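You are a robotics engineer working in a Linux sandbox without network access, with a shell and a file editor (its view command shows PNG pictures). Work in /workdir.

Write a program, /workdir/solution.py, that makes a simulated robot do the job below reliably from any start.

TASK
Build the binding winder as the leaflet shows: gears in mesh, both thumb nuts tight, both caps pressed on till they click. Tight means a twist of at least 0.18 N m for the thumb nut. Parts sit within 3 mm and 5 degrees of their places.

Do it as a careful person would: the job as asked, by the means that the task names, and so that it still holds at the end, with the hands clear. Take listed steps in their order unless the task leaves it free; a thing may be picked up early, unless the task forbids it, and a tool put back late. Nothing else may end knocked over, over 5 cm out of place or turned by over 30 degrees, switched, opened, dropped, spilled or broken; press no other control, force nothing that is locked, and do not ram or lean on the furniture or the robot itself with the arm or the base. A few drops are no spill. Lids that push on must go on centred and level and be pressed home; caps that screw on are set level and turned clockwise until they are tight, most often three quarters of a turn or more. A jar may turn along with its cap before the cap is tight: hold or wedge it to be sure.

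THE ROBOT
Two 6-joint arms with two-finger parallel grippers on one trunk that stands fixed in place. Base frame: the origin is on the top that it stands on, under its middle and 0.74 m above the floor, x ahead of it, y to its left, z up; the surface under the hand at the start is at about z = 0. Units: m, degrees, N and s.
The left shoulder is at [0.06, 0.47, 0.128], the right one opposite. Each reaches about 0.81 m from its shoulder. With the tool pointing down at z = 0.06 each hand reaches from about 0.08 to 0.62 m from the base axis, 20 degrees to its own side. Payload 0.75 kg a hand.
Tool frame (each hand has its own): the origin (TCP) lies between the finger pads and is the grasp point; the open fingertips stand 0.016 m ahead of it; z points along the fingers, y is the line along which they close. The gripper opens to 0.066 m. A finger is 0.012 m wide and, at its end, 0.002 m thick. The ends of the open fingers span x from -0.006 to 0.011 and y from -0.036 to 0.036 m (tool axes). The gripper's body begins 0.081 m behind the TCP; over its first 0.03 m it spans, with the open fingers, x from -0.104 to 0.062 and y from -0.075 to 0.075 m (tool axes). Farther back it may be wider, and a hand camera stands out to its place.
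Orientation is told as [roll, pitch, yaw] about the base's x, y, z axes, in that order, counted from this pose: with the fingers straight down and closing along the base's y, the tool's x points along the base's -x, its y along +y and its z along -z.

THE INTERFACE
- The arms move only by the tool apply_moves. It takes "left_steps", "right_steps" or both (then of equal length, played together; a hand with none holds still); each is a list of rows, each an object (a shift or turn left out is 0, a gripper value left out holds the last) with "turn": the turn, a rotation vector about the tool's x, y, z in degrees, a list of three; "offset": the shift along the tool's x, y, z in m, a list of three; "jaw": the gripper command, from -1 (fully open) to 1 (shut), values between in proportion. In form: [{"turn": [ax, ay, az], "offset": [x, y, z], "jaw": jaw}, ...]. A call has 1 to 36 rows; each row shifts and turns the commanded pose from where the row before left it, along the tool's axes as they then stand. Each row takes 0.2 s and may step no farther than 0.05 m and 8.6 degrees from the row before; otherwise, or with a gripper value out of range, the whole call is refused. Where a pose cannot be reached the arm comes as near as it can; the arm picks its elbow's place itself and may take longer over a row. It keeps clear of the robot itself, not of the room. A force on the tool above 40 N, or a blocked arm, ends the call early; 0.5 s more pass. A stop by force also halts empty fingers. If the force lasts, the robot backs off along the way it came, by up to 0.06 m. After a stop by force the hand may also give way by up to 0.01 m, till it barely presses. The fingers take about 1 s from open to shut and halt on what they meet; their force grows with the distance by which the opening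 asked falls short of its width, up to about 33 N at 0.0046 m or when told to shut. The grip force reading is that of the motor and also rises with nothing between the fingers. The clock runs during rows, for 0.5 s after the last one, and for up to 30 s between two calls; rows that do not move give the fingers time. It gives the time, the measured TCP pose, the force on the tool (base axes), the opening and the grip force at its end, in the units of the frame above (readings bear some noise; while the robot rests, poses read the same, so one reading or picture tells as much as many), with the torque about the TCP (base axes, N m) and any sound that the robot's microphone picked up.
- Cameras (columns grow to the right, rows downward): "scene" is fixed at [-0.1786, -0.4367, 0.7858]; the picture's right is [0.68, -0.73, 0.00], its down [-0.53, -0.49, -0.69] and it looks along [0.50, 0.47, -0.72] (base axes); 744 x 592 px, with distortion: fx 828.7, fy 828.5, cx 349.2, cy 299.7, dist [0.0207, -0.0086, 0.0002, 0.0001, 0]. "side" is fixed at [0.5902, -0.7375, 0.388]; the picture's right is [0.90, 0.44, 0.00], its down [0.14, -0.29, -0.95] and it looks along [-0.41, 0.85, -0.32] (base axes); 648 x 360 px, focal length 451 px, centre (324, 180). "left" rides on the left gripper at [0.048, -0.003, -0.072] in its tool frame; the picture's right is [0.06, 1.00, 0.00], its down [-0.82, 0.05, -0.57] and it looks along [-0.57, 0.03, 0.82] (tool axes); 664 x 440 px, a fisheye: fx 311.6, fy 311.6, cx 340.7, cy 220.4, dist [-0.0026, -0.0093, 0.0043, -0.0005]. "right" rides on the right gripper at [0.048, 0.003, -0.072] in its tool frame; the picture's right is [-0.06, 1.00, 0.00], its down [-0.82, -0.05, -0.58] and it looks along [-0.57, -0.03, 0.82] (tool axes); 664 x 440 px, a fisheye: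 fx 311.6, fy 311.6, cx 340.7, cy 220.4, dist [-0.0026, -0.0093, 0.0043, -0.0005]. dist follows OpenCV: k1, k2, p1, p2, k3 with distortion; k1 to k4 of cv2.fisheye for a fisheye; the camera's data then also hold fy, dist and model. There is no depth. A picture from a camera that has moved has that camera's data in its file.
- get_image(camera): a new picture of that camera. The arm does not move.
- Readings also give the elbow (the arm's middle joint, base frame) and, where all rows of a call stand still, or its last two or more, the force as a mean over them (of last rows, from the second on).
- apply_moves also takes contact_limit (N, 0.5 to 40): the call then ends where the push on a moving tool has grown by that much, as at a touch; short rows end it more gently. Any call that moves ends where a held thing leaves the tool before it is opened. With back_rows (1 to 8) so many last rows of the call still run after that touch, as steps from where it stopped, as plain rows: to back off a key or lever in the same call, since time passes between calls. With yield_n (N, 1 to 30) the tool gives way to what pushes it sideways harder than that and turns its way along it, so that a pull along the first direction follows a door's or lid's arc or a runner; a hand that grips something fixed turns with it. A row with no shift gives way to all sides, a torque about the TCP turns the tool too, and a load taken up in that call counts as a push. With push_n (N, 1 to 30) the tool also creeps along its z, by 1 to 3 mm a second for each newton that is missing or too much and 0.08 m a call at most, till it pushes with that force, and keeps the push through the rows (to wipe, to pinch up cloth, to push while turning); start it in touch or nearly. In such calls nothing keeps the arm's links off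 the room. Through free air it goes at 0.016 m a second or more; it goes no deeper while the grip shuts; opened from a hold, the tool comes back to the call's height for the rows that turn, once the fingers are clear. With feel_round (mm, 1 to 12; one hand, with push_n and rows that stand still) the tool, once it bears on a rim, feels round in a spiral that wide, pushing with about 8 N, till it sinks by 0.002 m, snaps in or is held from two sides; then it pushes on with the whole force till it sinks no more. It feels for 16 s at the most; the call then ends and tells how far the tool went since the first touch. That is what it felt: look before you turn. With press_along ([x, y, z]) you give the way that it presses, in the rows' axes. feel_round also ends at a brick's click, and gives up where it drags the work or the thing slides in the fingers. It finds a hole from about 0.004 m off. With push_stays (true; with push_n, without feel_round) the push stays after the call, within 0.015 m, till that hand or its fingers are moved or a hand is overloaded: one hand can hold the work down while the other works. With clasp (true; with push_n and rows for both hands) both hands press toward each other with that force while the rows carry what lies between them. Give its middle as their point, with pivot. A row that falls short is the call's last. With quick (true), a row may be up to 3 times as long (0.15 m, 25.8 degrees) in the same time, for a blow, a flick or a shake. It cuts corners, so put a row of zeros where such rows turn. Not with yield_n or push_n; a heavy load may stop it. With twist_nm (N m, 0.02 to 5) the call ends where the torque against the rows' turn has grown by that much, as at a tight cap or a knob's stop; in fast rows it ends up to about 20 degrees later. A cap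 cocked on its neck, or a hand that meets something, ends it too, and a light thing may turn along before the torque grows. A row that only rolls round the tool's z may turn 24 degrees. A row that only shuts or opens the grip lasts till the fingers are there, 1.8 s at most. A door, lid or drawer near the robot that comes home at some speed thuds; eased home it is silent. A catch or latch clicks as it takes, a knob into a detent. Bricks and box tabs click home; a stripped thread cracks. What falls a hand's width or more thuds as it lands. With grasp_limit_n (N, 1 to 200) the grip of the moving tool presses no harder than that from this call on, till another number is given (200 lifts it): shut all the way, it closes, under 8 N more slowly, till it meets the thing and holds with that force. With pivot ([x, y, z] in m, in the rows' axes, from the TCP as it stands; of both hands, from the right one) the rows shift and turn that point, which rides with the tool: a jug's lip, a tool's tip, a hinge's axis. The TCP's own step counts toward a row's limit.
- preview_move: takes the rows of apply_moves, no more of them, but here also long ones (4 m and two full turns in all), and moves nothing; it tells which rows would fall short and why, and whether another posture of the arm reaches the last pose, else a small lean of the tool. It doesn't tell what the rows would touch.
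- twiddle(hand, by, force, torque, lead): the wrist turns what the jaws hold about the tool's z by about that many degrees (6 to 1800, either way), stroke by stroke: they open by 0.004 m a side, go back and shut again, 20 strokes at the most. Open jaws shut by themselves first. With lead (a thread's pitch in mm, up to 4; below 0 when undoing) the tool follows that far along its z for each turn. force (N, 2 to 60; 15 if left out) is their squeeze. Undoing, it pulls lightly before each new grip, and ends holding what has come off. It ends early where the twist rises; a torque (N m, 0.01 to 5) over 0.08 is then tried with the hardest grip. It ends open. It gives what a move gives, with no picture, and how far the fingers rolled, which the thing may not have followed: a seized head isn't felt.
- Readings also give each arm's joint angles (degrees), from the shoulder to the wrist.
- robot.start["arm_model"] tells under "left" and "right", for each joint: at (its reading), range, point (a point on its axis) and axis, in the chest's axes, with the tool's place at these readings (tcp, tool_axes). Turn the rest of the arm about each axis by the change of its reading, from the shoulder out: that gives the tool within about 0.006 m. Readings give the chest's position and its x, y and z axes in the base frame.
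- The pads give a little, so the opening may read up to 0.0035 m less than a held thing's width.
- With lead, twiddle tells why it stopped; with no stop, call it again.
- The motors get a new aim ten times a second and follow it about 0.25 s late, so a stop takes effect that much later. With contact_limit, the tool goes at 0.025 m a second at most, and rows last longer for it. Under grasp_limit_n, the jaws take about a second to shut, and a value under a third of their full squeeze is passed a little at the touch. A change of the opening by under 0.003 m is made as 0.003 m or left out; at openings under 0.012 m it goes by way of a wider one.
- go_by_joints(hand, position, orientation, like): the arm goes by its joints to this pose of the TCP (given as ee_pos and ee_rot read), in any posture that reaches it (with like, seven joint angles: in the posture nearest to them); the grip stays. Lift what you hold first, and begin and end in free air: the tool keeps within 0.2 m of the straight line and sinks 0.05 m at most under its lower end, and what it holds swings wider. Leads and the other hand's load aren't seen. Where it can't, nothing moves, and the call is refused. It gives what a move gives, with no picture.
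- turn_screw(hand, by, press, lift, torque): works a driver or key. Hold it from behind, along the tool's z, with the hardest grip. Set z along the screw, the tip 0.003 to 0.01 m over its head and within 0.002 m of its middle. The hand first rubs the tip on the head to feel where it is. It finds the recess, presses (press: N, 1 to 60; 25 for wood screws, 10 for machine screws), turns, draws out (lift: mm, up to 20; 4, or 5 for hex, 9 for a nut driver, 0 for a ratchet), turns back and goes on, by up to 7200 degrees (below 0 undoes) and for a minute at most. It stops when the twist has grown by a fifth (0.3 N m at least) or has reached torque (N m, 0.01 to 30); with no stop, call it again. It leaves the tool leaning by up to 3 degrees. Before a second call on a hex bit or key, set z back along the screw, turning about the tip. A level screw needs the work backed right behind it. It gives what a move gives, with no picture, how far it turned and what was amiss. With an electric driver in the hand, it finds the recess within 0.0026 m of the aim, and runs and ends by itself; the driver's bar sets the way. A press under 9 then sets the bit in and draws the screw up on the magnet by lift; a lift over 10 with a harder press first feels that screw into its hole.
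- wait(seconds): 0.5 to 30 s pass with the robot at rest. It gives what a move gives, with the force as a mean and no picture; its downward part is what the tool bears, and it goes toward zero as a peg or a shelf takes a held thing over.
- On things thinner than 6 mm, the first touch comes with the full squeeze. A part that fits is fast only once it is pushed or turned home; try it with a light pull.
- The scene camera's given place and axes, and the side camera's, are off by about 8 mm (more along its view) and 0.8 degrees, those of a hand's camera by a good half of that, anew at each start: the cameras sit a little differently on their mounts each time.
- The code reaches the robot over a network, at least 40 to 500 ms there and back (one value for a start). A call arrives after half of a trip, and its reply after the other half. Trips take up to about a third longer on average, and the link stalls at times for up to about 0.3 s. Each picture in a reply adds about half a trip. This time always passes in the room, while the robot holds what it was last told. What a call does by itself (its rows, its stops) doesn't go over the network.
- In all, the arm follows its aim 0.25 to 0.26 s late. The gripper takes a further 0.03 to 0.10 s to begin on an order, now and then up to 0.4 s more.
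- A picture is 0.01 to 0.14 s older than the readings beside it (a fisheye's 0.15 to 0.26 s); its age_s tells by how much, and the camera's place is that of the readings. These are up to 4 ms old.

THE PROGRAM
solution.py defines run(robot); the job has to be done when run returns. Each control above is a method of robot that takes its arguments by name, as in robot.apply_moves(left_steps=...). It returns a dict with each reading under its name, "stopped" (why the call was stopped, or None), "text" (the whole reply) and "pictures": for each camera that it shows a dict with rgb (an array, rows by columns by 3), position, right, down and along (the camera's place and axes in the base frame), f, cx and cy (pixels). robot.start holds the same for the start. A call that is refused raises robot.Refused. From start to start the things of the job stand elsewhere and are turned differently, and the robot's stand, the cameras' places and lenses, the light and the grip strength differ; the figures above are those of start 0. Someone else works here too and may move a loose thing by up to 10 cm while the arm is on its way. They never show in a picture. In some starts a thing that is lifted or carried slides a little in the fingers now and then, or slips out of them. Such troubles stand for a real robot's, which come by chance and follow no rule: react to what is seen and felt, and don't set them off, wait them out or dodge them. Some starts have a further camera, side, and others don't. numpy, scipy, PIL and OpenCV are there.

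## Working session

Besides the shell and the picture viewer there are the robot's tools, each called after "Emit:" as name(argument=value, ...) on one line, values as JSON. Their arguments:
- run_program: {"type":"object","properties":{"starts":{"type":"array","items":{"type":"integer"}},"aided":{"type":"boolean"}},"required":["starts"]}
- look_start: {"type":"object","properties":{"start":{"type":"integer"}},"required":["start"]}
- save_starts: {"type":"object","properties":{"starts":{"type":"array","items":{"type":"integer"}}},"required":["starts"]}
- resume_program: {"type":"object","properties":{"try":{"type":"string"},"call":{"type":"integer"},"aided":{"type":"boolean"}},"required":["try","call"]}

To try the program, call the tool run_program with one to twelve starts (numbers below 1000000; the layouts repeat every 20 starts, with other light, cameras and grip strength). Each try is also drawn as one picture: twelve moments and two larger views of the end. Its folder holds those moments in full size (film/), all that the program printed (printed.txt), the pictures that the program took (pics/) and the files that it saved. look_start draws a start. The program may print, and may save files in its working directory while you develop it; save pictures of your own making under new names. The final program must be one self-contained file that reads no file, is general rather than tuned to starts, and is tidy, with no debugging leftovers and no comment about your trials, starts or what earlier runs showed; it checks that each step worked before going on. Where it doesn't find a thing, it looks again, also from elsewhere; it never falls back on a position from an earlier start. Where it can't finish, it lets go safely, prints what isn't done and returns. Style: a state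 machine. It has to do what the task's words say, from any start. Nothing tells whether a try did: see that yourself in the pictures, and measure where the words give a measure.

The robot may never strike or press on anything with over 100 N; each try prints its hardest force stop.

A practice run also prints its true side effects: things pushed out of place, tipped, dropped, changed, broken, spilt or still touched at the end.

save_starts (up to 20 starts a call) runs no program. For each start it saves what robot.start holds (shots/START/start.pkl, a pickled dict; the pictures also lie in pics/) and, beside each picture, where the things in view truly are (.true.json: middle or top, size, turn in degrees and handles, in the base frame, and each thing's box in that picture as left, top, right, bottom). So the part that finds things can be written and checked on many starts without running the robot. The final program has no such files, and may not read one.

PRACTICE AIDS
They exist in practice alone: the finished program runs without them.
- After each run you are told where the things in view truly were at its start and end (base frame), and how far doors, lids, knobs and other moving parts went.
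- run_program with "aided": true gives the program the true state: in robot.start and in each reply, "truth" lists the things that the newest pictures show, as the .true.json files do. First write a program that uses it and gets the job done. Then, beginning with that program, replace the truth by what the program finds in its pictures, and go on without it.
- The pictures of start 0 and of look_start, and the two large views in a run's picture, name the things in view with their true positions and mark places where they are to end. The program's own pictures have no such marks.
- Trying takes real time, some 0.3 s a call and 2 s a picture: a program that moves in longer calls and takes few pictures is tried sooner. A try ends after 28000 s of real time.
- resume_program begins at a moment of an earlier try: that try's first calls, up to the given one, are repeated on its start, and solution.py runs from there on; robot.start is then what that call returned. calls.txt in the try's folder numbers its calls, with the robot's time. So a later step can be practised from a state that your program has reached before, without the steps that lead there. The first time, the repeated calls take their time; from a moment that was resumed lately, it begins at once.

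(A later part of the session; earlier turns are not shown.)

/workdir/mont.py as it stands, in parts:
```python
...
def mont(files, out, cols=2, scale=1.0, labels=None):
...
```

```bash
cd /workdir; cat src/20_shapes.py src/30_view.py
```

```text
# ---------------------------------------------------------------- shapes
# A thing is a stack of upright prisms. Their dimensions are given in mm.

class Prism:
    """An outline drawn up from z0 to z1, with rims rounded by `fillet`."""

    def __init__(self, z0, z1, at=(0, 0), fillet=0.0, hole=False, rims="tbs", paint=None):
        self.z0, self.z1, self.fillet = z0 * MM, z1 * MM, fillet * MM
        self.at = np.array([at[0], at[1], 0.0]) * MM
        self.hole, self.paint = hole, paint
        self.rims = "t" if hole and rims else rims

    def trace(self, starts, ends, counts):
        """Samples the straight sides of an anticlockwise outline."""
        points, normals = [], []
        for a, b, n in zip(starts, ends, counts):
            points.append(a + (b - a) * (np.arange(n)[:, None] + 0.5) / n)
            normals.append(np.tile(unit(np.array([b[1] - a[1], a[0] - b[0]])), (n, 1)))
        self.points = np.pad(np.vstack(points), ((0, 0), (0, 1))) + self.at
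        self.normals = np.pad(np.vstack(normals), ((0, 0), (0, 1)))

    def upright_edges(self, eye):
        return np.zeros((0, 3)), np.zeros((0, 3))

    def edges(self, eye):
        """Points on the edges that face the eye: place, tangent, way out, and whether on the outline."""
        out = []
        side = -self.normals if self.hole else self.normals
        along = np.cross(UP, side)
        for rim, z, way in (("t", self.z1, 1.0), ("b", self.z0, -1.0)):
            if rim not in self.rims and rim.upper() not in self.rims:
                continue
            core = self.points - self.fillet * side + UP * (z - way * self.fillet)
            faces = dot(side, eye - core) > 0
            grazing = unit(np.cross(along, eye - core))
            grazing *= np.sign(dot(grazing, side + way * UP))[:, None]
            outline = ~faces if rim == "t" else faces
            bulge = np.where(outline[:, None], grazing, (side + UP) * np.sqrt(0.5))
            keep = outline | (rim == "t" and rim in self.rims)
            way_out = np.where(outline[:, None], grazing, side - UP)
            out.append((core + self.fillet * bulge, along, way_out, outline, keep))
        if "s" in self.rims:
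            feet, way_out = self.upright_edges(eye)
            n = 6
            heights = np.linspace(self.z0 + self.fillet, self.z1 - self.fillet, n + 2)[1:-1]
            points = (feet[:, None] + heights[:, None] * UP).reshape(-1, 3)
            yes = np.ones(len(points), bool)
            out.append((points, np.tile(UP, (len(points), 1)), np.repeat(way_out, n, 0), yes, yes))
        return out

    def crossed(self, points, eye):
        """Which of the points have this prism between them and the eye."""
        rise = eye[2] - points[:, 2]
        rise = np.where(np.abs(rise) < 1e-6, 1e-6, rise)
        slack = 0.25 * MM + 0.3 * self.fillet
        a = np.clip((self.z0 + slack - points[:, 2]) / rise, 0, 1)
        b = np.clip((self.z1 - slack - points[:, 2]) / rise, 0, 1)
        step = (eye - points)[:, :2]
        start = (points - self.at)[:, :2]
        nearest = -dot(start, step) / (dot(step, step) + 1e-12)
        low, high = np.minimum(a, b), np.maximum(a, b)
        gap = norm(start + np.clip(nearest, low, high)[:, None] * step)
        hit = (high > low) & (gap < self.reach - slack)
        if not isinstance(self, Disc) and hit.any():
            share = low[hit, None] + (high - low)[hit, None] * np.linspace(0, 1, 9)
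            hit[hit] = self.inside(start[hit, None] + share[..., None] * step[hit, None], slack).any(1)
        return hit


class Disc(Prism):
    def __init__(self, diameter, z0, z1, count=None, **kw):
        super().__init__(z0, z1, **kw)
        self.reach = diameter * MM / 2
        angles = np.linspace(0, 2 * np.pi, count or int(np.clip(2 * diameter, 16, 72)), endpoint=False)
        self.normals = np.c_[np.cos(angles), np.sin(angles), 0 * angles]
        self.points = self.at + self.reach * self.normals

    def inside(self, xy, slack):
        return norm(xy) < self.reach - slack

    def upright_edges(self, eye):
        away = (eye - self.at)[:2]
        spread = np.arccos(min(1.0, self.reach / (norm(away) + 1e-9)))
        angles = np.arctan2(away[1], away[0]) + np.array([-spread, spread])
        way_out = np.c_[np.cos(angles), np.sin(angles), 0 * angles]
        return self.at + self.reach * way_out, way_out


class Block(Prism):
    def __init__(self, length, width, z0, z1, counts=None, **kw):
        super().__init__(z0, z1, **kw)
        self.half = np.array([length, width]) * MM / 2
        self.reach = norm(self.half)
        self.corners = np.array([[-1, -1], [1, -1], [1, 1], [-1, 1]]) * self.half
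        counts = counts or [int(np.clip(size / 2, 5, 70)) for size in (length, width)]
        self.trace(self.corners, np.roll(self.corners, -1, 0), list(counts) * 2)

    def inside(self, xy, slack):
        return (np.abs(xy) < self.half - slack).all(-1)

    def upright_edges(self, eye):
        feet = np.pad(self.corners, ((0, 0), (0, 1)))
        way_out = unit(np.cross(UP, eye - self.at - feet))
        return feet + self.at, way_out * np.sign(dot(way_out, feet))[:, None]


class Teeth(Prism):
    """A toothed wheel; `flank` holds radius and half width at a tooth's root, middle and tip."""

    def __init__(self, number, flank, z0, z1, **kw):
        super().__init__(z0, z1, **kw)
        self.pitch = 2 * np.pi / number
        self.flank = np.reshape(flank, (3, 2)) * MM
        self.reach = self.flank[2, 0]
        tooth = np.vstack([self.flank * (1, -1), self.flank[::-1]])
        corners = np.vstack([tooth @ turn(UP * self.pitch * k)[:2, :2].T for k in range(number)])
        self.trace(corners, np.roll(corners, -1, 0), [1] * len(corners))

    def inside(self, xy, slack):
        angle, radius = wrap(np.arctan2(xy[..., 1], xy[..., 0]), self.pitch), norm(xy)
        width = np.interp(radius * np.cos(angle), *self.flank.T, left=1.0, right=0.0)
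        return radius * np.abs(np.sin(angle)) < width - slack


class Edges:
    """Points on edges with their tangents, outward ways, kinds and weights."""
    STEP, LINE, DARK = 0, 1, 2

    def __init__(self, points, along, out, kind=0, weight=1.0):
        self.points, self.along, self.out = points, along, out
        self.kind = np.broadcast_to(kind, len(points))
        self.weight = np.broadcast_to(weight, len(points))

    def __len__(self):
        return len(self.points)

    def __getitem__(self, keep):
        return Edges(self.points[keep], self.along[keep], self.out[keep], self.kind[keep], self.weight[keep])

    def moved(self, T):
        rot = T[:3, :3].T
        return Edges(apply(T, self.points), self.along @ rot, self.out @ rot, self.kind, self.weight)

    @staticmethod
    def join(groups):
        return Edges(*(np.concatenate([getattr(g, name) for g in groups])
                       for name in ("points", "along", "out", "kind", "weight")))


class Solid:
    def __init__(self, *prisms):
        self.prisms = prisms
        self.height = max(p.z1 for p in prisms)
        self.reach = max(norm(p.at) + p.reach for p in prisms)

    def hides(self, points, eye):
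        hidden = np.zeros(len(points), bool)
        for prism in self.prisms:
            if not prism.hole:
                hidden |= prism.crossed(points, eye)
        return hidden

    def all_edges(self, eye):
        parts = [part for prism in self.prisms for part in prism.edges(eye)]
        points, along, out, outline, keep = (np.concatenate(column) for column in zip(*parts))
        return Edges(points, along, out, Edges.STEP, np.where(outline, 1.0, 0.6)), keep

    def edges(self, eye):
        edges, keep = self.all_edges(eye)
        edges = edges[keep]
        return edges[~self.hides(edges.points, eye)]


# ---------------------------------------------------------------- pictures

class View:
    """One picture with its lens and with the camera's pose in the base frame."""

    def __init__(self, picture):
        self.data = picture
        self.rgb = cv2.GaussianBlur(np.asarray(picture["rgb"], np.float32), (0, 0), 0.6)
        self.focal = np.array([picture["f"], picture.get("fy", picture["f"])])
        self.centre = np.array([picture["cx"], picture["cy"]])
        self.fisheye = picture.get("model") == "fisheye"
        self.dist = np.asarray(picture.get("dist", np.zeros(5)), float)
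        u, _, v = np.linalg.svd(np.c_[picture["right"], picture["down"], picture["along"]])
        self.pose = pose(u @ v, picture["position"])
        rows, columns = np.indices(self.rgb.shape[:2])
        self.clear = np.zeros(self.rgb.shape[:2], bool)
        self.clear[3:-3, 3:-3] = True
        if self.fisheye:
            self.clear &= np.hypot(columns - self.centre[0], rows - self.centre[1]) < 1.05 * self.focal[0]
        self.free = self.clear.copy()
        self.cache = {}

    def stretch(self, angle):
        k, a = self.dist, angle * angle
        return 1 + a * (k[0] + a * (k[1] + a * (k[2] + a * k[3])))

    def project(self, points):
        """Pixels of points that are given in the camera's frame."""
        xy, z = points[..., :2], points[..., 2]
        if self.fisheye:
            radius = norm(xy) + 1e-12
            angle = np.minimum(np.arctan2(radius, z), 1.6)
            return self.centre + self.focal * xy * (angle * self.stretch(angle) / radius)[..., None]
        xy = xy / np.maximum(z, 1e-3)[..., None]
        square = np.minimum(dot(xy, xy), 1.0)[..., None]
        return self.centre + self.focal * xy * (1 + square * (self.dist[0] + square * self.dist[1]))

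    def pixels(self, points):
        """Pixels of points that are given in the base frame."""
        return self.project(apply(inv(self.pose), points))

    def rays(self, pixels):
        """Lines of sight in the camera's frame."""
        xy = (np.asarray(pixels, float) - self.centre) / self.focal
        bent = norm(xy) + 1e-12
        angle = bent
        for _ in range(4):
            angle = bent / (self.stretch(angle) if self.fisheye else
                            1 + angle ** 2 * (self.dist[0] + angle ** 2 * self.dist[1]))
        angle = angle if self.fisheye else np.arctan(angle)
        return np.concatenate([xy * (np.sin(angle) / bent)[..., None], np.cos(angle)[..., None]], -1)

    def on_level(self, pixels, z):
        """Where the lines of sight meet the level z."""
        rays = self.rays(pixels) @ self.pose[:3, :3].T
        return self.pose[:3, 3] + rays * ((z - self.pose[2, 3]) / np.minimum(rays[..., 2], -1e-3))[..., None]

    @staticmethod
    def sample(image, pixels):
        flat = np.float32(pixels).reshape(-1, 2)
        padded = np.pad(flat, ((0, -len(flat) % 256 + 256), (0, 0))).reshape(-1, 256, 2)
        values = cv2.remap(image, padded, None, cv2.INTER_LINEAR, borderMode=cv2.BORDER_REPLICATE)
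        return values.reshape((-1,) + image.shape[2:])[:len(flat)].reshape(pixels.shape[:-1] + image.shape[2:])

    @staticmethod
    def within(mask, pixels):
        column = np.clip(np.rint(pixels[..., 0]), 0, mask.shape[1] - 1).astype(int)
        row = np.clip(np.rint(pixels[..., 1]), 0, mask.shape[0] - 1).astype(int)
        return mask[row, column]

    def trace(self, edges):
        """Pixels and outward unit normals of edges that are given in the camera's frame."""
        pixels = self.project(edges.points)
        along = unit(self.project(edges.points + 1e-4 * edges.along) - pixels)
        normals = along[..., ::-1] * (1, -1)
        flip = dot(normals, self.project(edges.points + 1e-4 * edges.out) - pixels) < 0
        return pixels, np.where(flip[..., None], -normals, normals)

    def slopes(self, blur):
        """The colours' slopes along columns and rows, scaled so that a step gives its height."""
        if blur not in self.cache:
            smooth = cv2.GaussianBlur(np.log(self.rgb + 25), (0, 0), blur) * (0.3 * blur)
            self.cache[blur] = [cv2.Sobel(smooth, -1, 1, 0), cv2.Sobel(smooth, -1, 0, 1)]
        return self.cache[blur]

    def match(self, edges, shifts, blur):
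        """Scores edges, given in the camera's frame, at each of many small shifts."""
        normals = self.trace(edges)[1]
        pixels = self.project(edges.points + shifts[:, None])
        across, down = (self.sample(slope, pixels) for slope in self.slopes(blur))
        step = across * normals[:, :1] + down * normals[:, 1:]
        askew = norm(across * normals[:, 1:] - down * normals[:, :1])
        height = np.where(edges.kind == Edges.DARK, step.mean(2) * 1.7, norm(step)) - askew
        seen = self.within(self.free, pixels) * edges.weight
        return (np.tanh(height / 0.4) * seen).sum(1) / (seen.sum(1) + 0.15 * len(edges) + 1e-9)

    def probe(self, pixels, normals, kind, reach):
        """Looks across each edge; gives the offsets and merits of the best few marks on that line."""
        step = 0.5 if reach <= 8 else 1.0
        offsets = np.arange(-reach - 4 * step, reach + 4.1 * step, step)
        line = pixels[:, None] + offsets[:, None] * normals[:, None]
        aside = (normals[:, ::-1] * (1, -1))[:, None]
        profile = sum(self.sample(self.rgb, line + k * aside) for k in (-1, 0, 1)) / 3 + 25
        profile /= profile.mean((1, 2), keepdims=True)
        slope = (profile[:, 4:-2] - profile[:, 2:-4]) / (2 * step)
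        grey = profile.mean(2)
        dip = np.minimum(grey[:, :-6], grey[:, 6:]) * 0.5 + (grey[:, :-6] + grey[:, 6:]) * 0.25 - grey[:, 3:-3]
        strength = np.choose(kind[:, None], [norm(slope) / 0.06, dip / 0.012, slope.mean(2) / 0.04])
        left, middle, right = strength[:, :-2], strength[:, 1:-1], strength[:, 2:]
        peak = np.where((middle > left) & (middle >= right) & (middle > 0.25), middle, 0.0)
        peak[(kind[:, None] == Edges.LINE) & (peak > 12)] = 0.0
        best = np.argsort(-peak, 1)[:, :4]
        left, middle, right, peak = (np.take_along_axis(a, best, 1) for a in (left, middle, right, peak))
        fine = 0.5 * (left - right) / np.minimum(left + right - 2 * middle, -1e-9)
        return offsets[4:-4][best] + step * np.clip(fine, -1, 1), peak ** 2 / (1 + peak ** 2) * (1 + peak) ** 0.25


class Fit:
    """A pose found by laying a model's edges on the pictures' edges."""

    def __init__(self, sights, start, prior, reaches=(8, 4, 2), centre=None):
        """`sights` pairs each view with the camera's pose and with a function that gives the model's edges for
        an eye. The pose is drawn towards `centre` as hard as the information matrix `prior` says."""
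        self.pose = start
        centre = start if centre is None else centre
        for reach in reaches:
            marks = [self.collect(view, camera, source, reach) for view, camera, source in sights]
            for scale in np.geomspace(0.7 * reach, max(0.25 * reach, 0.6), 5):
                self.information, push = prior.copy(), prior @ nudge_of(inv(self.pose) @ centre)
                for mark in marks:
                    slope, miss, weight = self.compare(*mark, scale)[:3]
                    weight = weight / max(0.8, 0.5 * scale) ** 2
                    self.information += (slope * weight[:, None]).T @ slope
                    push += slope.T @ (weight * miss)
                self.pose = self.pose @ nudge(np.linalg.solve(self.information, push))
        _, self.miss, weight, merit, self.kind = (np.concatenate(c) for c in zip(*(self.compare(*m, 0.8) for m in marks)))
        self.hits = (np.abs(self.miss) < 1.0) & (merit > 0.15)
        self.count = len(self.hits)
        self.share = self.hits.sum() / max(self.count, 1)

    def collect(self, view, camera, source, reach):
        relative = inv(camera) @ self.pose
        edges = source(inv(relative)[:3, 3])
        pixels, normals = view.trace(edges.moved(relative))
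        keep = view.within(view.free, pixels)
        edges, pixels, normals = edges[keep], pixels[keep], normals[keep]
        offsets, merits = view.probe(pixels, normals, edges.kind, reach)
        return view, camera, edges, normals, dot(pixels, normals)[:, None] + offsets, merits

    def compare(self, view, camera, edges, normals, marks, merits, scale):
        relative = inv(camera) @ self.pose
        points = apply(relative, edges.points)
        place = dot(view.project(points), normals)
        misses = marks - place[:, None]
        best = np.argmax(merits / (1 + (misses / scale) ** 2), 1)[:, None]
        miss, merit = (np.take_along_axis(a, best, 1)[:, 0] for a in (misses, merits))
        weight = edges.weight * np.minimum(merit, 1.0) / (1 + (miss / scale) ** 2) ** 2
        shift = np.stack([dot(view.project(points + 1e-5 * axis), normals) - place
                          for axis in relative[:3, :3].T], 1) / 1e-5
        return np.c_[np.cross(edges.points, shift), shift], miss, weight, merit, edges.kind

    def spread(self, point=(0, 0, 0)):
        """How unsure the place of one of the model's points is."""
        lever = np.c_[np.cross(np.eye(3), point).T, np.eye(3)]
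        return np.sqrt(np.trace(lever @ np.linalg.solve(self.information, lever.T)))
```

```bash
cd /workdir; cat dev.py mont.py world0.py cal_world.py cal_kin.py lib0.py
```

```text
import glob,pickle,sys,time,json
for _f in sorted(glob.glob('/workdir/src/*.py')): exec(compile(open(_f).read(),_f,'exec'))
from mont import mont
np.set_printoptions(precision=2,suppress=True,linewidth=200)
def rpy2R(r): return Rotation.from_euler('xyz',r,degrees=True).as_matrix()@FINGERS_DOWN
def six(T): x=nudge_of(T); return np.r_[x[:3]/DEG,x[3:]/MM]
def draw(view,edges_cam,im=None,k=1,col=(255,0,255),crop=None):
    if im is None: im=cv2.resize(view.rgb[...,::-1].astype(np.uint8),None,fx=k,fy=k,interpolation=cv2.INTER_CUBIC)
    px,n=view.trace(edges_cam)
    for p,q in zip(px,n):
        if not view.within(view.clear,p): continue
        t=q[::-1]*(1,-1)*0.5
        a=((p+.5-t)*k-.5)*16;b=((p+.5+t)*k-.5)*16
        cv2.line(im,tuple(a.astype(int)),tuple(b.astype(int)),col if view.within(view.free,p) else (120,120,120),1,cv2.LINE_AA,4)
    return im
def plot(series,w=600,h=330,title=''):
    im=np.full((h,w,3),255,np.uint8);A=np.vstack([np.c_[x,y] for x,y in series]);lo=A.min(0);hi=A.max(0)+1e-9
    for (x,y),c in zip(series,[(200,0,0),(0,0,220),(0,150,0),(0,0,0),(200,0,200),(0,160,200)]*9):
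        P=np.int32(np.c_[40+(np.array(x)-lo[0])/(hi[0]-lo[0])*(w-50),h-20-(np.array(y)-lo[1])/(hi[1]-lo[1])*(h-40)])
        cv2.polylines(im,[P],False,c,1,cv2.LINE_AA);[cv2.circle(im,tuple(map(int,p)),2,c,-1) for p in P]
    for t,p in((f'{hi[1]:.2f}',(0,28)),(f'{lo[1]:.2f}',(0,h-20)),(f'{lo[0]:.2f}',(40,h-4)),(f'{hi[0]:.2f}',(w-60,h-4)),(title,(200,12))):cv2.putText(im,t,p,0,.42,(0,0,0),1,cv2.LINE_AA)
    return im
import sys, cv2, numpy as np
def mont(files, out, cols=2, scale=1.0, labels=None):
    ims=[cv2.imread(f) if isinstance(f,str) else f for f in files]
    ims=[cv2.resize(i,None,fx=scale,fy=scale,interpolation=cv2.INTER_CUBIC if scale>1 else cv2.INTER_AREA) for i in ims]
    h=max(i.shape[0] for i in ims); w=max(i.shape[1] for i in ims)
    rows=(len(ims)+cols-1)//cols
    M=np.zeros((rows*h,cols*w,3),np.uint8)
    for k,i in enumerate(ims):
        r,c=divmod(k,cols); M[r*h:r*h+i.shape[0],c*w:c*w+i.shape[1]]=i
        t=labels[k] if labels else (files[k][-28:] if isinstance(files[k],str) else str(k))
        cv2.putText(M,t,(c*w+4,r*h+14),cv2.FONT_HERSHEY_SIMPLEX,0.45,(255,0,255),1,cv2.LINE_AA)
    cv2.imwrite(out,M)
if __name__=='__main__':
    mont(sys.argv[4:],sys.argv[1],int(sys.argv[2]),float(sys.argv[3]))
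from dev import *
FX,FM,NOM=pickle.load(open('finger.pkl','rb'))
def mask_fingers(v,toolT,gap):
    m=np.zeros(v.clear.shape,np.uint8)
    for sg in(-1,1):
        P=np.array([[-32,6,-60],[-21,4,-37],[-3.2,-1,16.5],[9.5,-1,16.5],[10,2.5,16],[21,25,-36],[28,26,-44],[31,30,-49],[31,120,-49],[0,120,-75],[-32,60,-75]])*MM
        P=(P+[0,gap/2,0])*[1,sg,1]
        Q=np.concatenate([np.linspace(a,b,8) for a,b in zip(P,np.roll(P,-1,0))])
        cv2.fillPoly(m,[np.int32(v.project(apply(toolT,Q)))],1)
    v.free=v.clear&(cv2.dilate(m,np.ones((5,5),np.uint8))==0)
def grid_edges():
    G=[]
    xs=np.arange(-140,141,20);ys=np.arange(-360,361,20)
    mid=lambda a,lim:np.array([c+o for c in np.r_[a[0]-20,a] for o in(6,14) if abs(c+o)<lim])
    P=lattice(xs,mid(ys,366),[0])*MM;G.append(Edges(P,np.tile([0,1.,0],(len(P),1)),np.tile([1.,0,0],(len(P),1)),1,.5))
    P=lattice(mid(xs,146),ys,[0])*MM;G.append(Edges(P,np.tile([1.,0,0],(len(P),1)),np.tile([0,1.,0],(len(P),1)),1,.5))
    return Edges.join(G)
GRID=grid_edges()
BOARD=Solid(Block(320,760,-12,0,counts=(40,90),rims='t'))
def base_solid(top=18,fil=1.5,L=290,W=90,**k): return Solid(Block(W,L,0,top,fillet=fil,rims='Tb',counts=(25,70)))
from world0 import *
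D=pickle.load(open('runs/004_start0/log.pkl','rb'));L=D['log']
BT=upright(.35,.05,.012);BA=upright(.305,.05,.012);PL=upright(.445,.05,.024)
BASE=base_solid();PLATE=Solid(Block(40,280,0,8,rims='T',counts=(10,40)))
def src(grid):
    def f(eye):
        G=[BOARD.edges(eye-BT[:3,3]).moved(BT),BASE.edges(eye-BA[:3,3]).moved(BA),PLATE.edges(eye-PL[:3,3]).moved(PL)]
        if grid:
            g=GRID.moved(BT);G.append(g[norm(g.points-eye)<.33])
        e=Edges.join(G)
        return e[~BASE.hides(e.points-BA[:3,3],eye-BA[:3,3])&~PLATE.hides(e.points-PL[:3,3],eye-PL[:3,3])]
    return f
out=[];ims=[];corr={'left':np.eye(4),'right':np.eye(4)}
for i,l in enumerate(L):
    s=l['side'];v=View(l['pic']);M=FM[(0,s)];mask_fingers(v,M,l['read'][s+'_finger_gap'])
    Tr=v.pose@inv(NOM[s]) # tool as read
    best=None
    a=np.arange(-6,6.1,1.5)*DEG
    C0=Tr@corr[s]@inv(M);e=src(0)(C0[:3,3]);e=e[v.within(v.free,v.project(apply(inv(C0),e.points)))][::2]
    H=[]
    for r in lattice(a,a,a[::2]):
        C=Tr@corr[s]@pose(None,[0,0,-.15])@pose(turn(r))@pose(None,[0,0,.15])@inv(M);H.append((v.match(e.moved(inv(C)),np.zeros((1,3)),4)[0],C))
    H.sort(key=lambda h:-h[0])
    for _,C in H[:4]+[(0,C0)]:
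        f=Fit([(v,np.eye(4),src(0))],inv(C),stiffness(3,20),(16,8,4))
        f=Fit([(v,np.eye(4),src(1))],f.pose,stiffness(3,20),(6,3,2))
        if best is None or f.hits.sum()>best.hits.sum():best=f
    f=best;C=inv(f.pose);v.pose=C;E=inv(Tr)@C@M
    if f.share>.4:corr[s]=E
    print(i,s[0],six(E),'n',f.count,'grid %.2f edge %.2f'%(f.hits[f.kind==1].mean(),f.hits[f.kind==0].mean()),'rms %.2f'%np.std(f.miss[f.hits]))
    out.append(C)
pickle.dump(out,open('cams4.pkl','wb'))
from world0 import *
from scipy.optimize import least_squares
D=pickle.load(open('runs/004_start0/log.pkl','rb'));L=D['log'];C=pickle.load(open('cams4b.pkl','rb'))
J6=[0,1,3,4,5,6]
class Chain:
    def __init__(s,m):
        s.at=np.radians(m['at'])[J6];s.pt=np.array(m['point'])[J6]+[0,0,.128];s.ax=unit(np.array(m['axis'])[J6]);u,_,v=np.linalg.svd(np.array(m['tool_axes']).T);s.T=pose(u@v,np.array(m['tcp'])+[0,0,.128])
    def fk(s,q):
        T=np.eye(4);P=[];A=[]
        for p,a,d in zip(s.pt,s.ax,q-s.at):
            P.append(apply(T,p));A.append(T[:3,:3]@a);R=turn(a*d);T=T@pose(R,p-R@p)
        return T@s.T,np.array(P),np.array(A)
for side in('left','right'):
    ch=Chain(D['model'][side]);idx=[i for i,l in enumerate(L) if l['side']==side and i not in(18,20,23,24,16,49)]
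    Q=[np.radians(L[i]['read'][side+'_joint angles'])[J6] for i in idx]
    Te=[pose(rpy2R(L[i]['read'][side+'_ee_rot']),L[i]['read'][side+'_ee_pos']) for i in idx]
    Tc=[View(L[i]['pic']).pose@inv(NOM[side]) for i in idx]
    print(side,'fk-ee',np.std([six(inv(ch.fk(q)[0])@t) for q,t in zip(Q,Te)],0),'cam-ee',np.std([six(inv(a)@t) for a,t in zip(Tc,Te)],0),np.mean([six(inv(a)@t) for a,t in zip(Tc,Te)],0))
    for name,TT in(('ee',Te),('cam',Tc)):
      for mode in(0,1,2):
        def pred(x,q,T):
            T0,P,A=ch.fk(q);g=dot(np.cross(P[4]-P,-UP),A)/.5
            T1=ch.fk(q+x[:6]*DEG+(mode>1)*np.r_[0,x[18:20],0,0,0]*g*DEG)[0]
            return nudge(x[6:12]*np.r_[[DEG]*3,[MM]*3]*(mode>0))@T1@inv(T0)@T@nudge(x[12:18]*np.r_[[DEG]*3,[MM]*3])
        def res(x): return np.r_[np.concatenate([six(inv(pred(x,q,T))@C[i]@FM[(0,side)])/[.15,.15,.15,.4,.4,.4] for i,q,T in zip(idx,Q,TT)]),x/np.r_[[4]*6,[1]*3,[5]*3,[.5]*3,[3]*3,1,1]]
        r=least_squares(res,np.zeros(20),loss='soft_l1')
        R=r.fun[:-20].reshape(-1,6)*[.15,.15,.15,.4,.4,.4]
        print(name,mode,'res',R.std(0),'dq',r.x[:6],'B',r.x[6:12],'M',r.x[12:18],r.x[18:])
    if side=='left':print(np.c_[idx,R][:14])
import numpy as np, cv2, pickle, time
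from scipy.spatial.transform import Rotation as Rot
R0=np.diag([-1.,1.,-1.])
def rpy2R(r): return Rot.from_euler('xyz',r,degrees=True).as_matrix()@R0
def R2rpy(R): return Rot.from_matrix(R@R0).as_euler('xyz',degrees=True)
class Arm:
    def __init__(s,robot,side):
        s.robot=robot; s.side=side; s.r=robot.start
        s.p=np.array(s.r[side+'_ee_pos']); s.R=rpy2R(s.r[side+'_ee_rot'])
    def pos(s): return np.array(s.r[s.side+'_ee_pos'])
    def rot(s): return rpy2R(s.r[s.side+'_ee_rot'])
    def rows(s,p,R,step=0.03,ang=8,jaw=None,p0=None,Ra=None):
        p0=s.p if p0 is None else p0; Ra=s.R if Ra is None else Ra
        rv=Rot.from_matrix(Ra.T@R).as_rotvec(degrees=True)
        n=max(1,int(np.ceil(max(np.linalg.norm(p-p0)/step,np.linalg.norm(rv)/ang))))
        rows=[];Rc=Ra
        for i in range(n):
            row={'offset':[float(x) for x in Rc.T@(p-p0)/n],'turn':[float(x) for x in rv/n]}
            if jaw is not None: row['jaw']=jaw
            rows.append(row); Rc=Rc@Rot.from_rotvec(rv/n,degrees=True).as_matrix()
        return rows
    def call(s,rows,**kw):
        s.r=s.robot.apply_moves(**{s.side+'_steps':rows},**kw); return s.r
    def go(s,p,rpy=(0,0,0),jaw=None,step=0.03,**kw):
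        p=np.array(p,float);R=rpy2R(rpy)
        s.call(s.rows(p,R,step=step,jaw=jaw),**kw); s.p=p;s.R=R
        
        if len(s.r['text'].split('clock')[0])>0 or np.linalg.norm(s.pos()-p)>0.015: s.show(); print(s.r['text'][:300])
        return s.r
    def show(s,tag=''):
        r=s.r;d=s.side
        print(tag,d,'t',r['clock'],'cmd',np.round(s.p,4),np.round(R2rpy(s.R),1),'pos',r[d+'_ee_pos'],r[d+'_ee_rot'],'F',r[d+'_wrist_force'],'gap',r[d+'_finger_gap'],r[d+'_gripper_force'],r['stopped'],list(r.get('pictures',{})))
```

```bash
cd /workdir; cat an3.py cal_finger.py cal_parts.py e3.py; ls shots/0 shots/0/pics; cat shots/0/pics/*scene*.true.json | head -120
```

```text
from dev import *
D=pickle.load(open('runs/005_start6/log.pkl','rb'));L=D['log']
J6=[0,1,3,4,5,6]
class Chain:
    def __init__(s,m):
        s.at=np.radians(m['at'])[J6];s.pt=np.array(m['point'])[J6]+[0,0,.128];s.ax=unit(np.array(m['axis'])[J6]);u,_,v=np.linalg.svd(np.array(m['tool_axes']).T);s.T=pose(u@v,np.array(m['tcp'])+[0,0,.128])
    def fk(s,q):
        T=np.eye(4);P=[];A=[]
        for p,a,d in zip(s.pt,s.ax,q-s.at):
            P.append(apply(T,p));A.append(T[:3,:3]@a);R=turn(a*d);T=T@pose(R,p-R@p)
        T=T@s.T;P=np.array(P);A=np.array(A);return T,np.r_[A.T,np.cross(A,T[:3,3]-P).T]
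    def ik(s,T,q):
        for _ in range(6):
            F,J=s.fk(q);q=q+np.linalg.solve(J,np.r_[turn_of(T[:3,:3]@F[:3,:3].T),T[:3,3]-F[:3,3]])
        return q
ch=Chain(D['model']['left'])
prev=None;rows=[]
for i,l in enumerate(L):
    r=l['read'];q=np.radians(r['left_joint angles'])[J6];T=pose(rpy2R(r['left_ee_rot']),r['left_ee_pos']);q=ch.ik(T,q);qc=ch.ik(pose(l['R'],l['p']),q)
    J=ch.fk(q)[1];tau=J.T@np.r_[r['left_torque'],r['left_wrist_force']]
    rows.append((q/DEG,qc/DEG,tau))

q,qc,tau=[np.array(a) for a in zip(*rows)]
k=slice(1,124)
for j in range(6):
    o=(qc-q)[k,j];c=np.polyfit(o,tau[k,j],1);dq=np.diff(q[:,j])[0:123]
    print(j,'k Nm/deg',c,'res',np.std(np.polyval(c,o)-tau[k,j]).round(3),'up',o[dq>.15].mean().round(2),o[dq>.15].std().round(2),'down',o[dq<-.15].mean().round(2),o[dq<-.15].std().round(2))
P=np.array([l['read']['left_ee_pos'] for l in L])*1000
for i,l in enumerate(L):
    if l['tag']=='wait' and i<126: print(i,'dP',P[i]-P[i-1],'dq',q[i]-q[i-1],'o',(qc-q)[i-1])
from dev import *
from scipy.optimize import least_squares
D=pickle.load(open('runs/004_start0/log.pkl','rb'));L=D['log']
# segments: a, b, outward direction, samples
S=[[(-0.3,.6,8.5),(-8,2.5,-20),(-1,-1,0),16],[(-8,2.5,-20),(-14,5,-42),(-1,-1,0),14],[(8.8,.5,9.6),(1,.5,9.8),(0,-1,1),10],[(10.1,3.2,8),(19.5,24,-40),(1,0,0),28],
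   [(9.5,5.3,-38),(11.5,6.3,-48.5),(-1,0,0),10],[(12.8,6.7,-51.2),(18.5,8.2,-57.4),(-1,0,-1),10],[(17,8.6,-62.2),(6,8.6,-62.2),(0,0,1),12],[(-5,14,-22),(-9.3,21.5,-40),(1,1,0),12]]
X0=np.array([[s[0],s[1]] for s in S],float)
def edges(X,gap):
    G=[]
    for (a,b),s in zip(X*MM,S):
        n=s[3];P=a+(b-a)*np.linspace(0,1,n)[:,None]
        for sg in(-1,1):
            m=np.array([1,sg,1.]);G.append(Edges((P+[0,gap/2,0])*m,np.tile(unit(b-a)*m,(n,1)),np.tile(unit(np.array(s[2],float))*m,(n,1)),2))
    return Edges.join(G)
NOM={'left':None,'right':None}
items=[]
acc={'left':[],'right':[]}
for s in range(20):
    d=pickle.load(open(f'shots/{s}/start.pkl','rb'))
    for side in('left','right'):
        v=View(d['pictures'][side]);acc[side].append(nudge_of(inv(pose(rpy2R(d[side+'_ee_rot']),d[side+'_ee_pos']))@v.pose));items.append([(s,side),v,d[side+'_finger_gap']])
for side in NOM: NOM[side]=nudge(np.mean(acc[side],0));print(side,six(NOM[side]),np.std(acc[side],0)*1000)
for i in(41,45,46,47,48): items.append([(0,'right'),View(L[i]['pic']),L[i]['read']['right_finger_gap']])
keys=sorted(set(i[0] for i in items));M={k:inv(NOM[k[1]]) for k in keys}
X=np.array([[-1.5,.2,13.8,-10.5,2.6,-11],[-11.5,2.9,-13.5,-20,5.2,-37],[8.,0,15.2,.5,0,15.1],[9.2,3,13,18.5,23.5,-34],[8.7,5.6,-33,10.7,6.6,-43.3],[12.6,6.6,-45.5,18.3,7.2,-51.6],[16,7.8,-56.4,6,7.8,-56.3],[-3.5,13.4,-17.5,-9.8,21.3,-34.8]]).reshape(-1,2,3);X0=X.copy()
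g_=np.arange(-10,10.1,1.25)*MM;SH=lattice(g_,g_,np.arange(-18,18.1,2)*MM)
for k in keys:
    _,v,g=[i for i in items if i[0]==k][0]
    sc=v.match(edges(X,g)[::2].moved(M[k]),SH,3);M[k]=pose(None,SH[np.argmax(sc)])@M[k]
OUT=[]
for it in range(4):
    for k in keys:
        vs=[i for i in items if i[0]==k]
        f=Fit([(v,np.eye(4),(lambda e,g=g:edges(X,g))) for _,v,g in vs],M[k],stiffness(.5,4),(8,4,2) if it==0 else (4,2),centre=inv(NOM[k[1]]))
        M[k]=f.pose
        if it==3: OUT.append(np.r_[six(inv(f.pose)@inv(NOM[k[1]])),f.share,np.median(np.abs(f.miss))])
    obs=[]
    for k,v,g in items:
        e=edges(X,g).moved(M[k]);px,n=v.trace(e);o,m=v.probe(px,n,e.kind,4 if it<2 else 2);b=np.argmax(m/(1+(o/2)**2),1);o=o[np.arange(len(b)),b];m=m[np.arange(len(b)),b]
        obs.append((dot(px,n)+o,n,np.minimum(m,1)*v.within(v.clear,px)*(np.repeat([0,0,0,0,1,1,1,1],[2*q[3] for q in S])*(g<.045)==0)))
    from scipy.sparse import lil_matrix
    def res(x):
        Xn=x[:X.size].reshape(X.shape);R=[];Ms={k:M[k]@nudge(x[X.size+6*j:][:6]/1000) for j,k in enumerate(keys)};E={}
        for (k,v,g),(t,n,w) in zip(items,obs):
            if g not in E:E[g]=edges(Xn,g).points
            r=(dot(v.project(apply(Ms[k],E[g])),n)-t);R.append(w*r/np.sqrt(np.sqrt(1+(r/.4)**2))*(2 if k==(0,'right') else 1))
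        for k in keys:R.append(six(inv(Ms[k])@inv(NOM[k[1]]))/[.5,.5,.5,3,3,3])
        R.append((Xn-X0).ravel()/6); R.append(dot(Xn-X0,unit(X0[:,1]-X0[:,0])[:,None]).ravel())
        return np.concatenate(R)
    r=least_squares(res,np.r_[X.ravel(),np.zeros(6*len(keys))],max_nfev=5)
    X=r.x[:X.size].reshape(X.shape)
    for j,k in enumerate(keys):M[k]=M[k]@nudge(r.x[X.size+6*j:][:6]/1000)
print(X.reshape(-1,6))
pickle.dump((X,M,NOM),open('finger.pkl','wb'))
mont([draw(v,edges(X,g).moved(M[k]),k=1.4)[170:] for k,v,g in [items[i] for i in(6,21,-3,-1)]],'view/a.png',2)
OUT=np.array(OUT);print(OUT.mean(0),OUT.std(0),OUT.min(0),OUT.max(0),OUT[:2],sep='\n')

seg=np.repeat(np.arange(8),[2*q[3] for q in S]);H=[]
for k,v,g in items[:40]:
    e=edges(X,g).moved(M[k]);px,n=v.trace(e);o,m=v.probe(px,n,e.kind,2);H.append((np.abs(o[:,0])<.7)&(m[:,0]>.2))
H=np.mean(H,0);print([H[seg==j].mean().round(2) for j in range(8)])
from ba import *
D=pickle.load(open('runs/004_start0/log.pkl','rb'));L=D['log'];C=pickle.load(open('cams4b.pkl','rb'))
V=[]
for l,c in zip(L,C):
    v=View(l['pic']);mask_fingers(v,FM[(0,l['side'])],l['read'][l['side']+'_finger_gap']);v.pose=c;V.append(v)
def teeth(n,p): return Teeth(n,[p['r0'],p['w0'],p['r1'],p['w1'],p['r2'],p['w2']],0,p['t'],rims='tb')
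def tall(n): return lambda p:Solid(teeth(n,p),Disc(p['hd'],p['t'],p['hz'],count=36,fillet=p['hf']),Block(p['sq'],p['sq'],p['hz'],p['sz'],counts=(5,5)),Disc(p['pd'],p['sz'],p['pz'],count=16,fillet=.8,rims='Ts'))
def mid(p): return Solid(teeth(16,p),Disc(p['hd'],p['t'],p['hz'],count=36,fillet=p['hf']),Disc(p['bd'],0,p['hz'],count=16,hole=True))
def puck(p): return Solid(Disc(p['d'],0,p['h'],count=40,fillet=p['f']))
def reel(p): return Solid(Disc(p['d'],0,p['t0'],count=72,rims='tb'),Disc(p['cd'],p['t0'],p['t1'],count=72,rims='bs'),Disc(p['d'],p['t1'],p['h'],count=72,rims='tb'),Block(p['sq'],p['sq'],0,p['h'],counts=(6,6),hole=True))
def crank(p): return Solid(Disc(p['d'],0,p['h'],count=40,fillet=p['f']),Block(p['sq'],p['sq'],0,p['h'],counts=(6,6),hole=True),Block(p['a1']-10,p['aw'],p['a0'],p['at'],at=((p['a1']+10)/2,0),counts=(14,5),fillet=.5),Disc(p['kd'],p['at'],p['kz'],at=(p['kx'],0),count=32,fillet=p['kf'],rims='Tbs'))
def search(S,T,vs,yaws,tilts=((0,0),)):
    best=None
    for y in yaws:
      for t in tilts:
        T1=pose(turn(np.r_[t,0]*DEG)@turn(UP*y*DEG),T[:3,3])
        f=Fit([(v,v.pose,S.edges) for v in vs],T1,stiffness([3,3,10] if len(tilts)>1 else [.1,.1,10],[3,3,3 if len(tilts)>1 else .1]),(6,3,2))
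        if best is None or f.share>best.share:best=f
    print('  share %.2f'%best.share,six(best.pose));return best.pose
ims=[]
def job(name,b,P,T,idx,yaws,tilts=((0,0),),fixed=(),showi=None):
    print(name);vs=[V[i] for i in idx]
    T=search(b(P),T,vs,yaws,tilts)
    P,Ts=fit_dims(b,P,[k for k in P if k not in fixed],[(v,0) for v in vs],[T],[1]*6 if len(tilts)>1 else [0,0,1,1,1,0],reaches=(8,5,3,2,2),sig=2)
    print('  ',six(Ts[0]));ims.extend(show(b(P),Ts[0],V[i],440) for i in showi)
G=lambda R:dict(r0=R-3.7,w0=2.8,r1=R,w1=2.1,r2=R+2.6,w2=.9,t=10)
job('large',tall(24),dict(G(36),hd=20,hz=31,hf=.5,sq=12,sz=44,pd=6,pz=52),upright(.214,-.177,.012),(28,41,42,43,44,45,31,32),[16,23.5],showi=(42,43))
job('small',tall(12),dict(G(18),hd=20,hz=31,hf=.5,sq=12,sz=54,pd=6,pz=62),upright(.15,-.028,0),(22,24,25,26,41,43,44),[-98,-83],showi=(22,24))
job('mid',mid,dict(G(24),hd=20,hz=21,hf=.5,bd=8.6),upright(.185,.042,.010),(22,23,24,25,26,6,7),[102,113],((0,-22),(0,-20)),showi=(22,6))
job('reel',reel,dict(d=55,t0=2,t1=22,h=24,cd=48,sq=12.6),upright(.367,.302,.012),(14,15,16,3,6,21),[-153],showi=(15,))
job('crank',crank,dict(d=25,h=13,f=.5,sq=12.6,a1=53,aw=16,a0=0,at=8,kd=18,kz=40,kx=45,kf=3),upright(.36+.0205*.454,-.305+.0205*.891,.012),(37,38,39,40,45,41,33),[-117],showi=(38,40))
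job('nut',puck,dict(d=26,h=16,f=1),upright(.358,-.137,.012),(31,32,33,34,35,36,12,4,45),[0],showi=(33,))
job('ccap',puck,dict(d=19,h=13,f=1),upright(.461,-.119,.012),(33,34,35,36,12,45,41),[0],showi=(35,))
job('rcap',puck,dict(d=28,h=13,f=1),upright(.371,.231,.012),(14,15,17,13,21,6),[0],showi=(17,))
mont(ims,'view/a.png',4)
LOG=[]
def run(robot):
    A=Arm(robot,'left');rng=np.random.default_rng(0)
    def rec(tag): LOG.append(dict(tag=tag,p=A.p.copy(),R=A.R.copy(),read={k:v for k,v in A.r.items() if k not in('pictures','truth')}))
    def go(d,rpy=(0,0,0),tag='',step=.03,**kw):
        p=A.p+np.array(d)/1000;R=rpy2R(rpy);A.call(A.rows(p,R,step=step),**kw);A.p=p;A.R=R;rec(tag)
    def wait(t=.5,tag='wait'): A.r=robot.wait(seconds=t);rec(tag)
    rec('start')
    go((np.array([.3,.1,.12])-A.p)*1000);wait();wait(2);wait(5)
    for ax in range(3):
        for sg in(1,-1):
            for k in range(9):
                d=np.zeros(3);d[ax]=2*sg;go(d,tag=f'ax{ax}')
            wait()
    for k in range(50):
        go((np.array([.3,.1,.12])-A.p)*1000+rng.normal(size=3)*6,rng.normal(size=3)*1.2,tag='rand')
        if k%5==0:wait()
    go((np.array([.3,.27,.06])-A.p)*1000,tag='above');A.call([{'jaw':1}]);rec('shut')
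    go((0,0,-10),tag='pre');go((0,0,-40),tag='contact',step=.004,contact_limit=4);wait();go((0,0,0),tag='zero');go((0,0,30),tag='up');go((0,0,-15),tag='down')
    go((0,0,-25),tag='contact8',step=.004,contact_limit=10);wait();go((0,0,30),tag='up');go((0,0,-15),tag='down')
    A.call([{}]*15,push_n=5);rec('push5');wait();go((0,0,0),tag='zero');A.call([{}]*10,push_n=20);rec('push20');wait();go((0,0,30),tag='up');go((0,0,-15),tag='down')
    for k in range(14):go((0,0,-3),tag='press')
    go((0,0,80),tag='up')
    pickle.dump(dict(log=LOG,model=robot.start['arm_model']),open('log.pkl','wb'))
shots/0:
pics
start.pkl

shots/0/pics:
000_left.json
000_left.png
000_left.true.json
000_right.json
000_right.png
000_right.true.json
000_scene.json
000_scene.png
000_scene.true.json
000_side.json
000_side.png
000_side.true.json
{"time_s": 0.0, "things": [{"name": "large gear", "centre": [0.214, -0.177, 0.038], "size": [0.077, 0.077, 0.052], "yaw": 16.0, "tilt": 0, "foot_top_z": [0.012, 0.065], "box": [396, 454, 470, 523]}, {"name": "small gear", "centre": [0.15, -0.028, 0.031], "size": [0.041, 0.041, 0.062], "yaw": -98.0, "tilt": 0, "foot_top_z": [0.0, 0.063], "box": [274, 418, 312, 468]}, {"name": "middle gear", "centre": [0.181, 0.042, 0.02], "size": [0.052, 0.052, 0.021], "yaw": 102.0, "tilt": 22, "foot_top_z": [-0.002, 0.041], "box": [249, 370, 295, 416]}, {"name": "bridge plate", "centre": [0.445, 0.05, 0.028], "size": [0.28, 0.04, 0.008], "yaw": -90.0, "tilt": 0, "foot_top_z": [0.024, 0.032], "box": [325, 213, 507, 332]}, {"name": "crank", "centre": [0.36, -0.305, 0.032], "size": [0.066, 0.025, 0.04], "yaw": -117.0, "tilt": 0, "foot_top_z": [0.012, 0.052], "box": [588, 443, 635, 501]}, {"name": "binding reel", "centre": [0.367, 0.302, 0.024], "size": [0.055, 0.055, 0.024], "yaw":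 -153.0, "tilt": 0, "foot_top_z": [0.012, 0.036], "box": [220, 196, 261, 234]}, {"name": "thumb nut", "centre": [0.499, 0.248, 0.02], "size": [0.026, 0.026, 0.016], "yaw": 1.0, "tilt": 0, "foot_top_z": [0.012, 0.028], "box": [324, 181, 342, 200]}, {"name": "thumb nut", "centre": [0.358, -0.137, 0.02], "size": [0.026, 0.026, 0.016], "yaw": 152.0, "tilt": 0, "foot_top_z": [0.012, 0.028], "box": [473, 374, 497, 400]}, {"name": "crank cap", "centre": [0.461, -0.119, 0.019], "size": [0.019, 0.019, 0.013], "yaw": 110.0, "tilt": 0, "foot_top_z": [0.012, 0.025], "box": [515, 324, 531, 341]}, {"name": "reel cap", "centre": [0.371, 0.231, 0.019], "size": [0.028, 0.028, 0.013], "yaw": -102.0, "tilt": 0, "foot_top_z": [0.012, 0.025], "box": [267, 229, 288, 249]}, {"name": "winder base", "centre": [0.305, 0.05, 0.041], "size": [0.29, 0.09, 0.058], "yaw": -90.0, "tilt": 0, "foot_top_z": [0.012, 0.07], "box": [235, 253, 452, 417]}, {"name": "grey project board", "centre": [0.35, 0.05, 0.012], "size": [0.76, 0.32, 0.024], "yaw": -90.0, "tilt": 0, "foot_top_z": [0.0, 0.024], "box": [86, 142, 668, 606]}, {"name": "turned star flag", "centre": [0.395, -0.394, 0.001], "corners": [[0.322, -0.394, 0.0], [0.322, -0.394, 0.0], [0.422, -0.432, 0.001], [0.42, -0.356, 0.001]], "top_z": 0.003, "own_corners": [[0.422, -0.432, 0.001], [0.42, -0.356, 0.001], [0.322, -0.394, 0.0], [0.322, -0.394, 0.0]], "lies_open": 1.0}, {"name": "turned holly flag", "centre": [0.267, -0.396, 0.001], "corners": [[0.193, -0.393, 0.0], [0.193, -0.393, 0.0], [0.291, -0.435, 0.001], [0.294, -0.36, 0.001]], "top_z": 0.003, "own_corners": [[0.291, -0.435, 0.001], [0.294, -0.36, 0.001], [0.193, -0.393, 0.0], [0.193, -0.393, 0.0]], "lies_open": 1.0, "box": [605, 554, 674, 615]}, {"name": "turned deer flag", "centre": [0.394,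 -0.505, 0.001], "corners": [[0.32, -0.505, 0.001], [0.32, -0.505, 0.001], [0.42, -0.543, 0.001], [0.42, -0.467, 0.001]], "top_z": 0.002, "own_corners": [[0.42, -0.543, 0.001], [0.42, -0.467, 0.001], [0.32, -0.505, 0.001], [0.32, -0.505, 0.001]], "lies_open": 1.0}, {"name": "winder leaflet", "centre": [0.629, 0.033, 0.133], "size": [0.42, 0.193, 0.265], "yaw": -91.0, "tilt": 0, "foot_top_z": [0.0, 0.265], "box": [352, -12, 712, 334]}]}
```

View /workdir/start0/pics/000_scene.png

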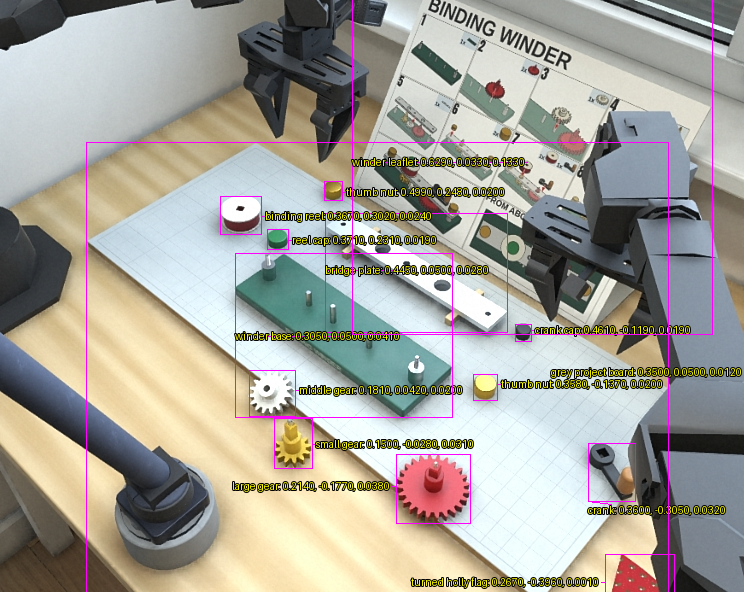

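```bash
cd /workdir; cat > /tmp/a.py <<'E'
from dev import *
D=pickle.load(open('runs/004_start0/log.pkl','rb'));L=D['log']
for i,l in enumerate(L):
    s=l['side'];print(i,s[0],np.array(l['read'][s+'_ee_pos'])*1000,l['read'][s+'_ee_rot'],l['read'][s+'_finger_gap'])
mont([L[i]['pic']['rgb'][...,::-1].copy() for i in (0,3,6,12,22,33)],'view/a.png',2,labels=['0','3','6','12','22','33'])
E
PYTHONPATH=. python3 /tmp/a.py
```

```text
Traceback (most recent call last):
  File "/tmp/a.py", line 1, in <module>
    from dev import *
  File "/workdir/dev.py", line 2, in <module>
    for _f in sorted(glob.glob('/workdir/src/*.py')): exec(compile(open(_f).read(),_f,'exec'))
                                                      ~~~~^^^^^^^^^^^^^^^^^^^^^^^^^^^^^^^^^^^^
  File "/workdir/src/10_geometry.py", line 3, in <module>
    import cv2
ModuleNotFoundError: No module named 'cv2'
```

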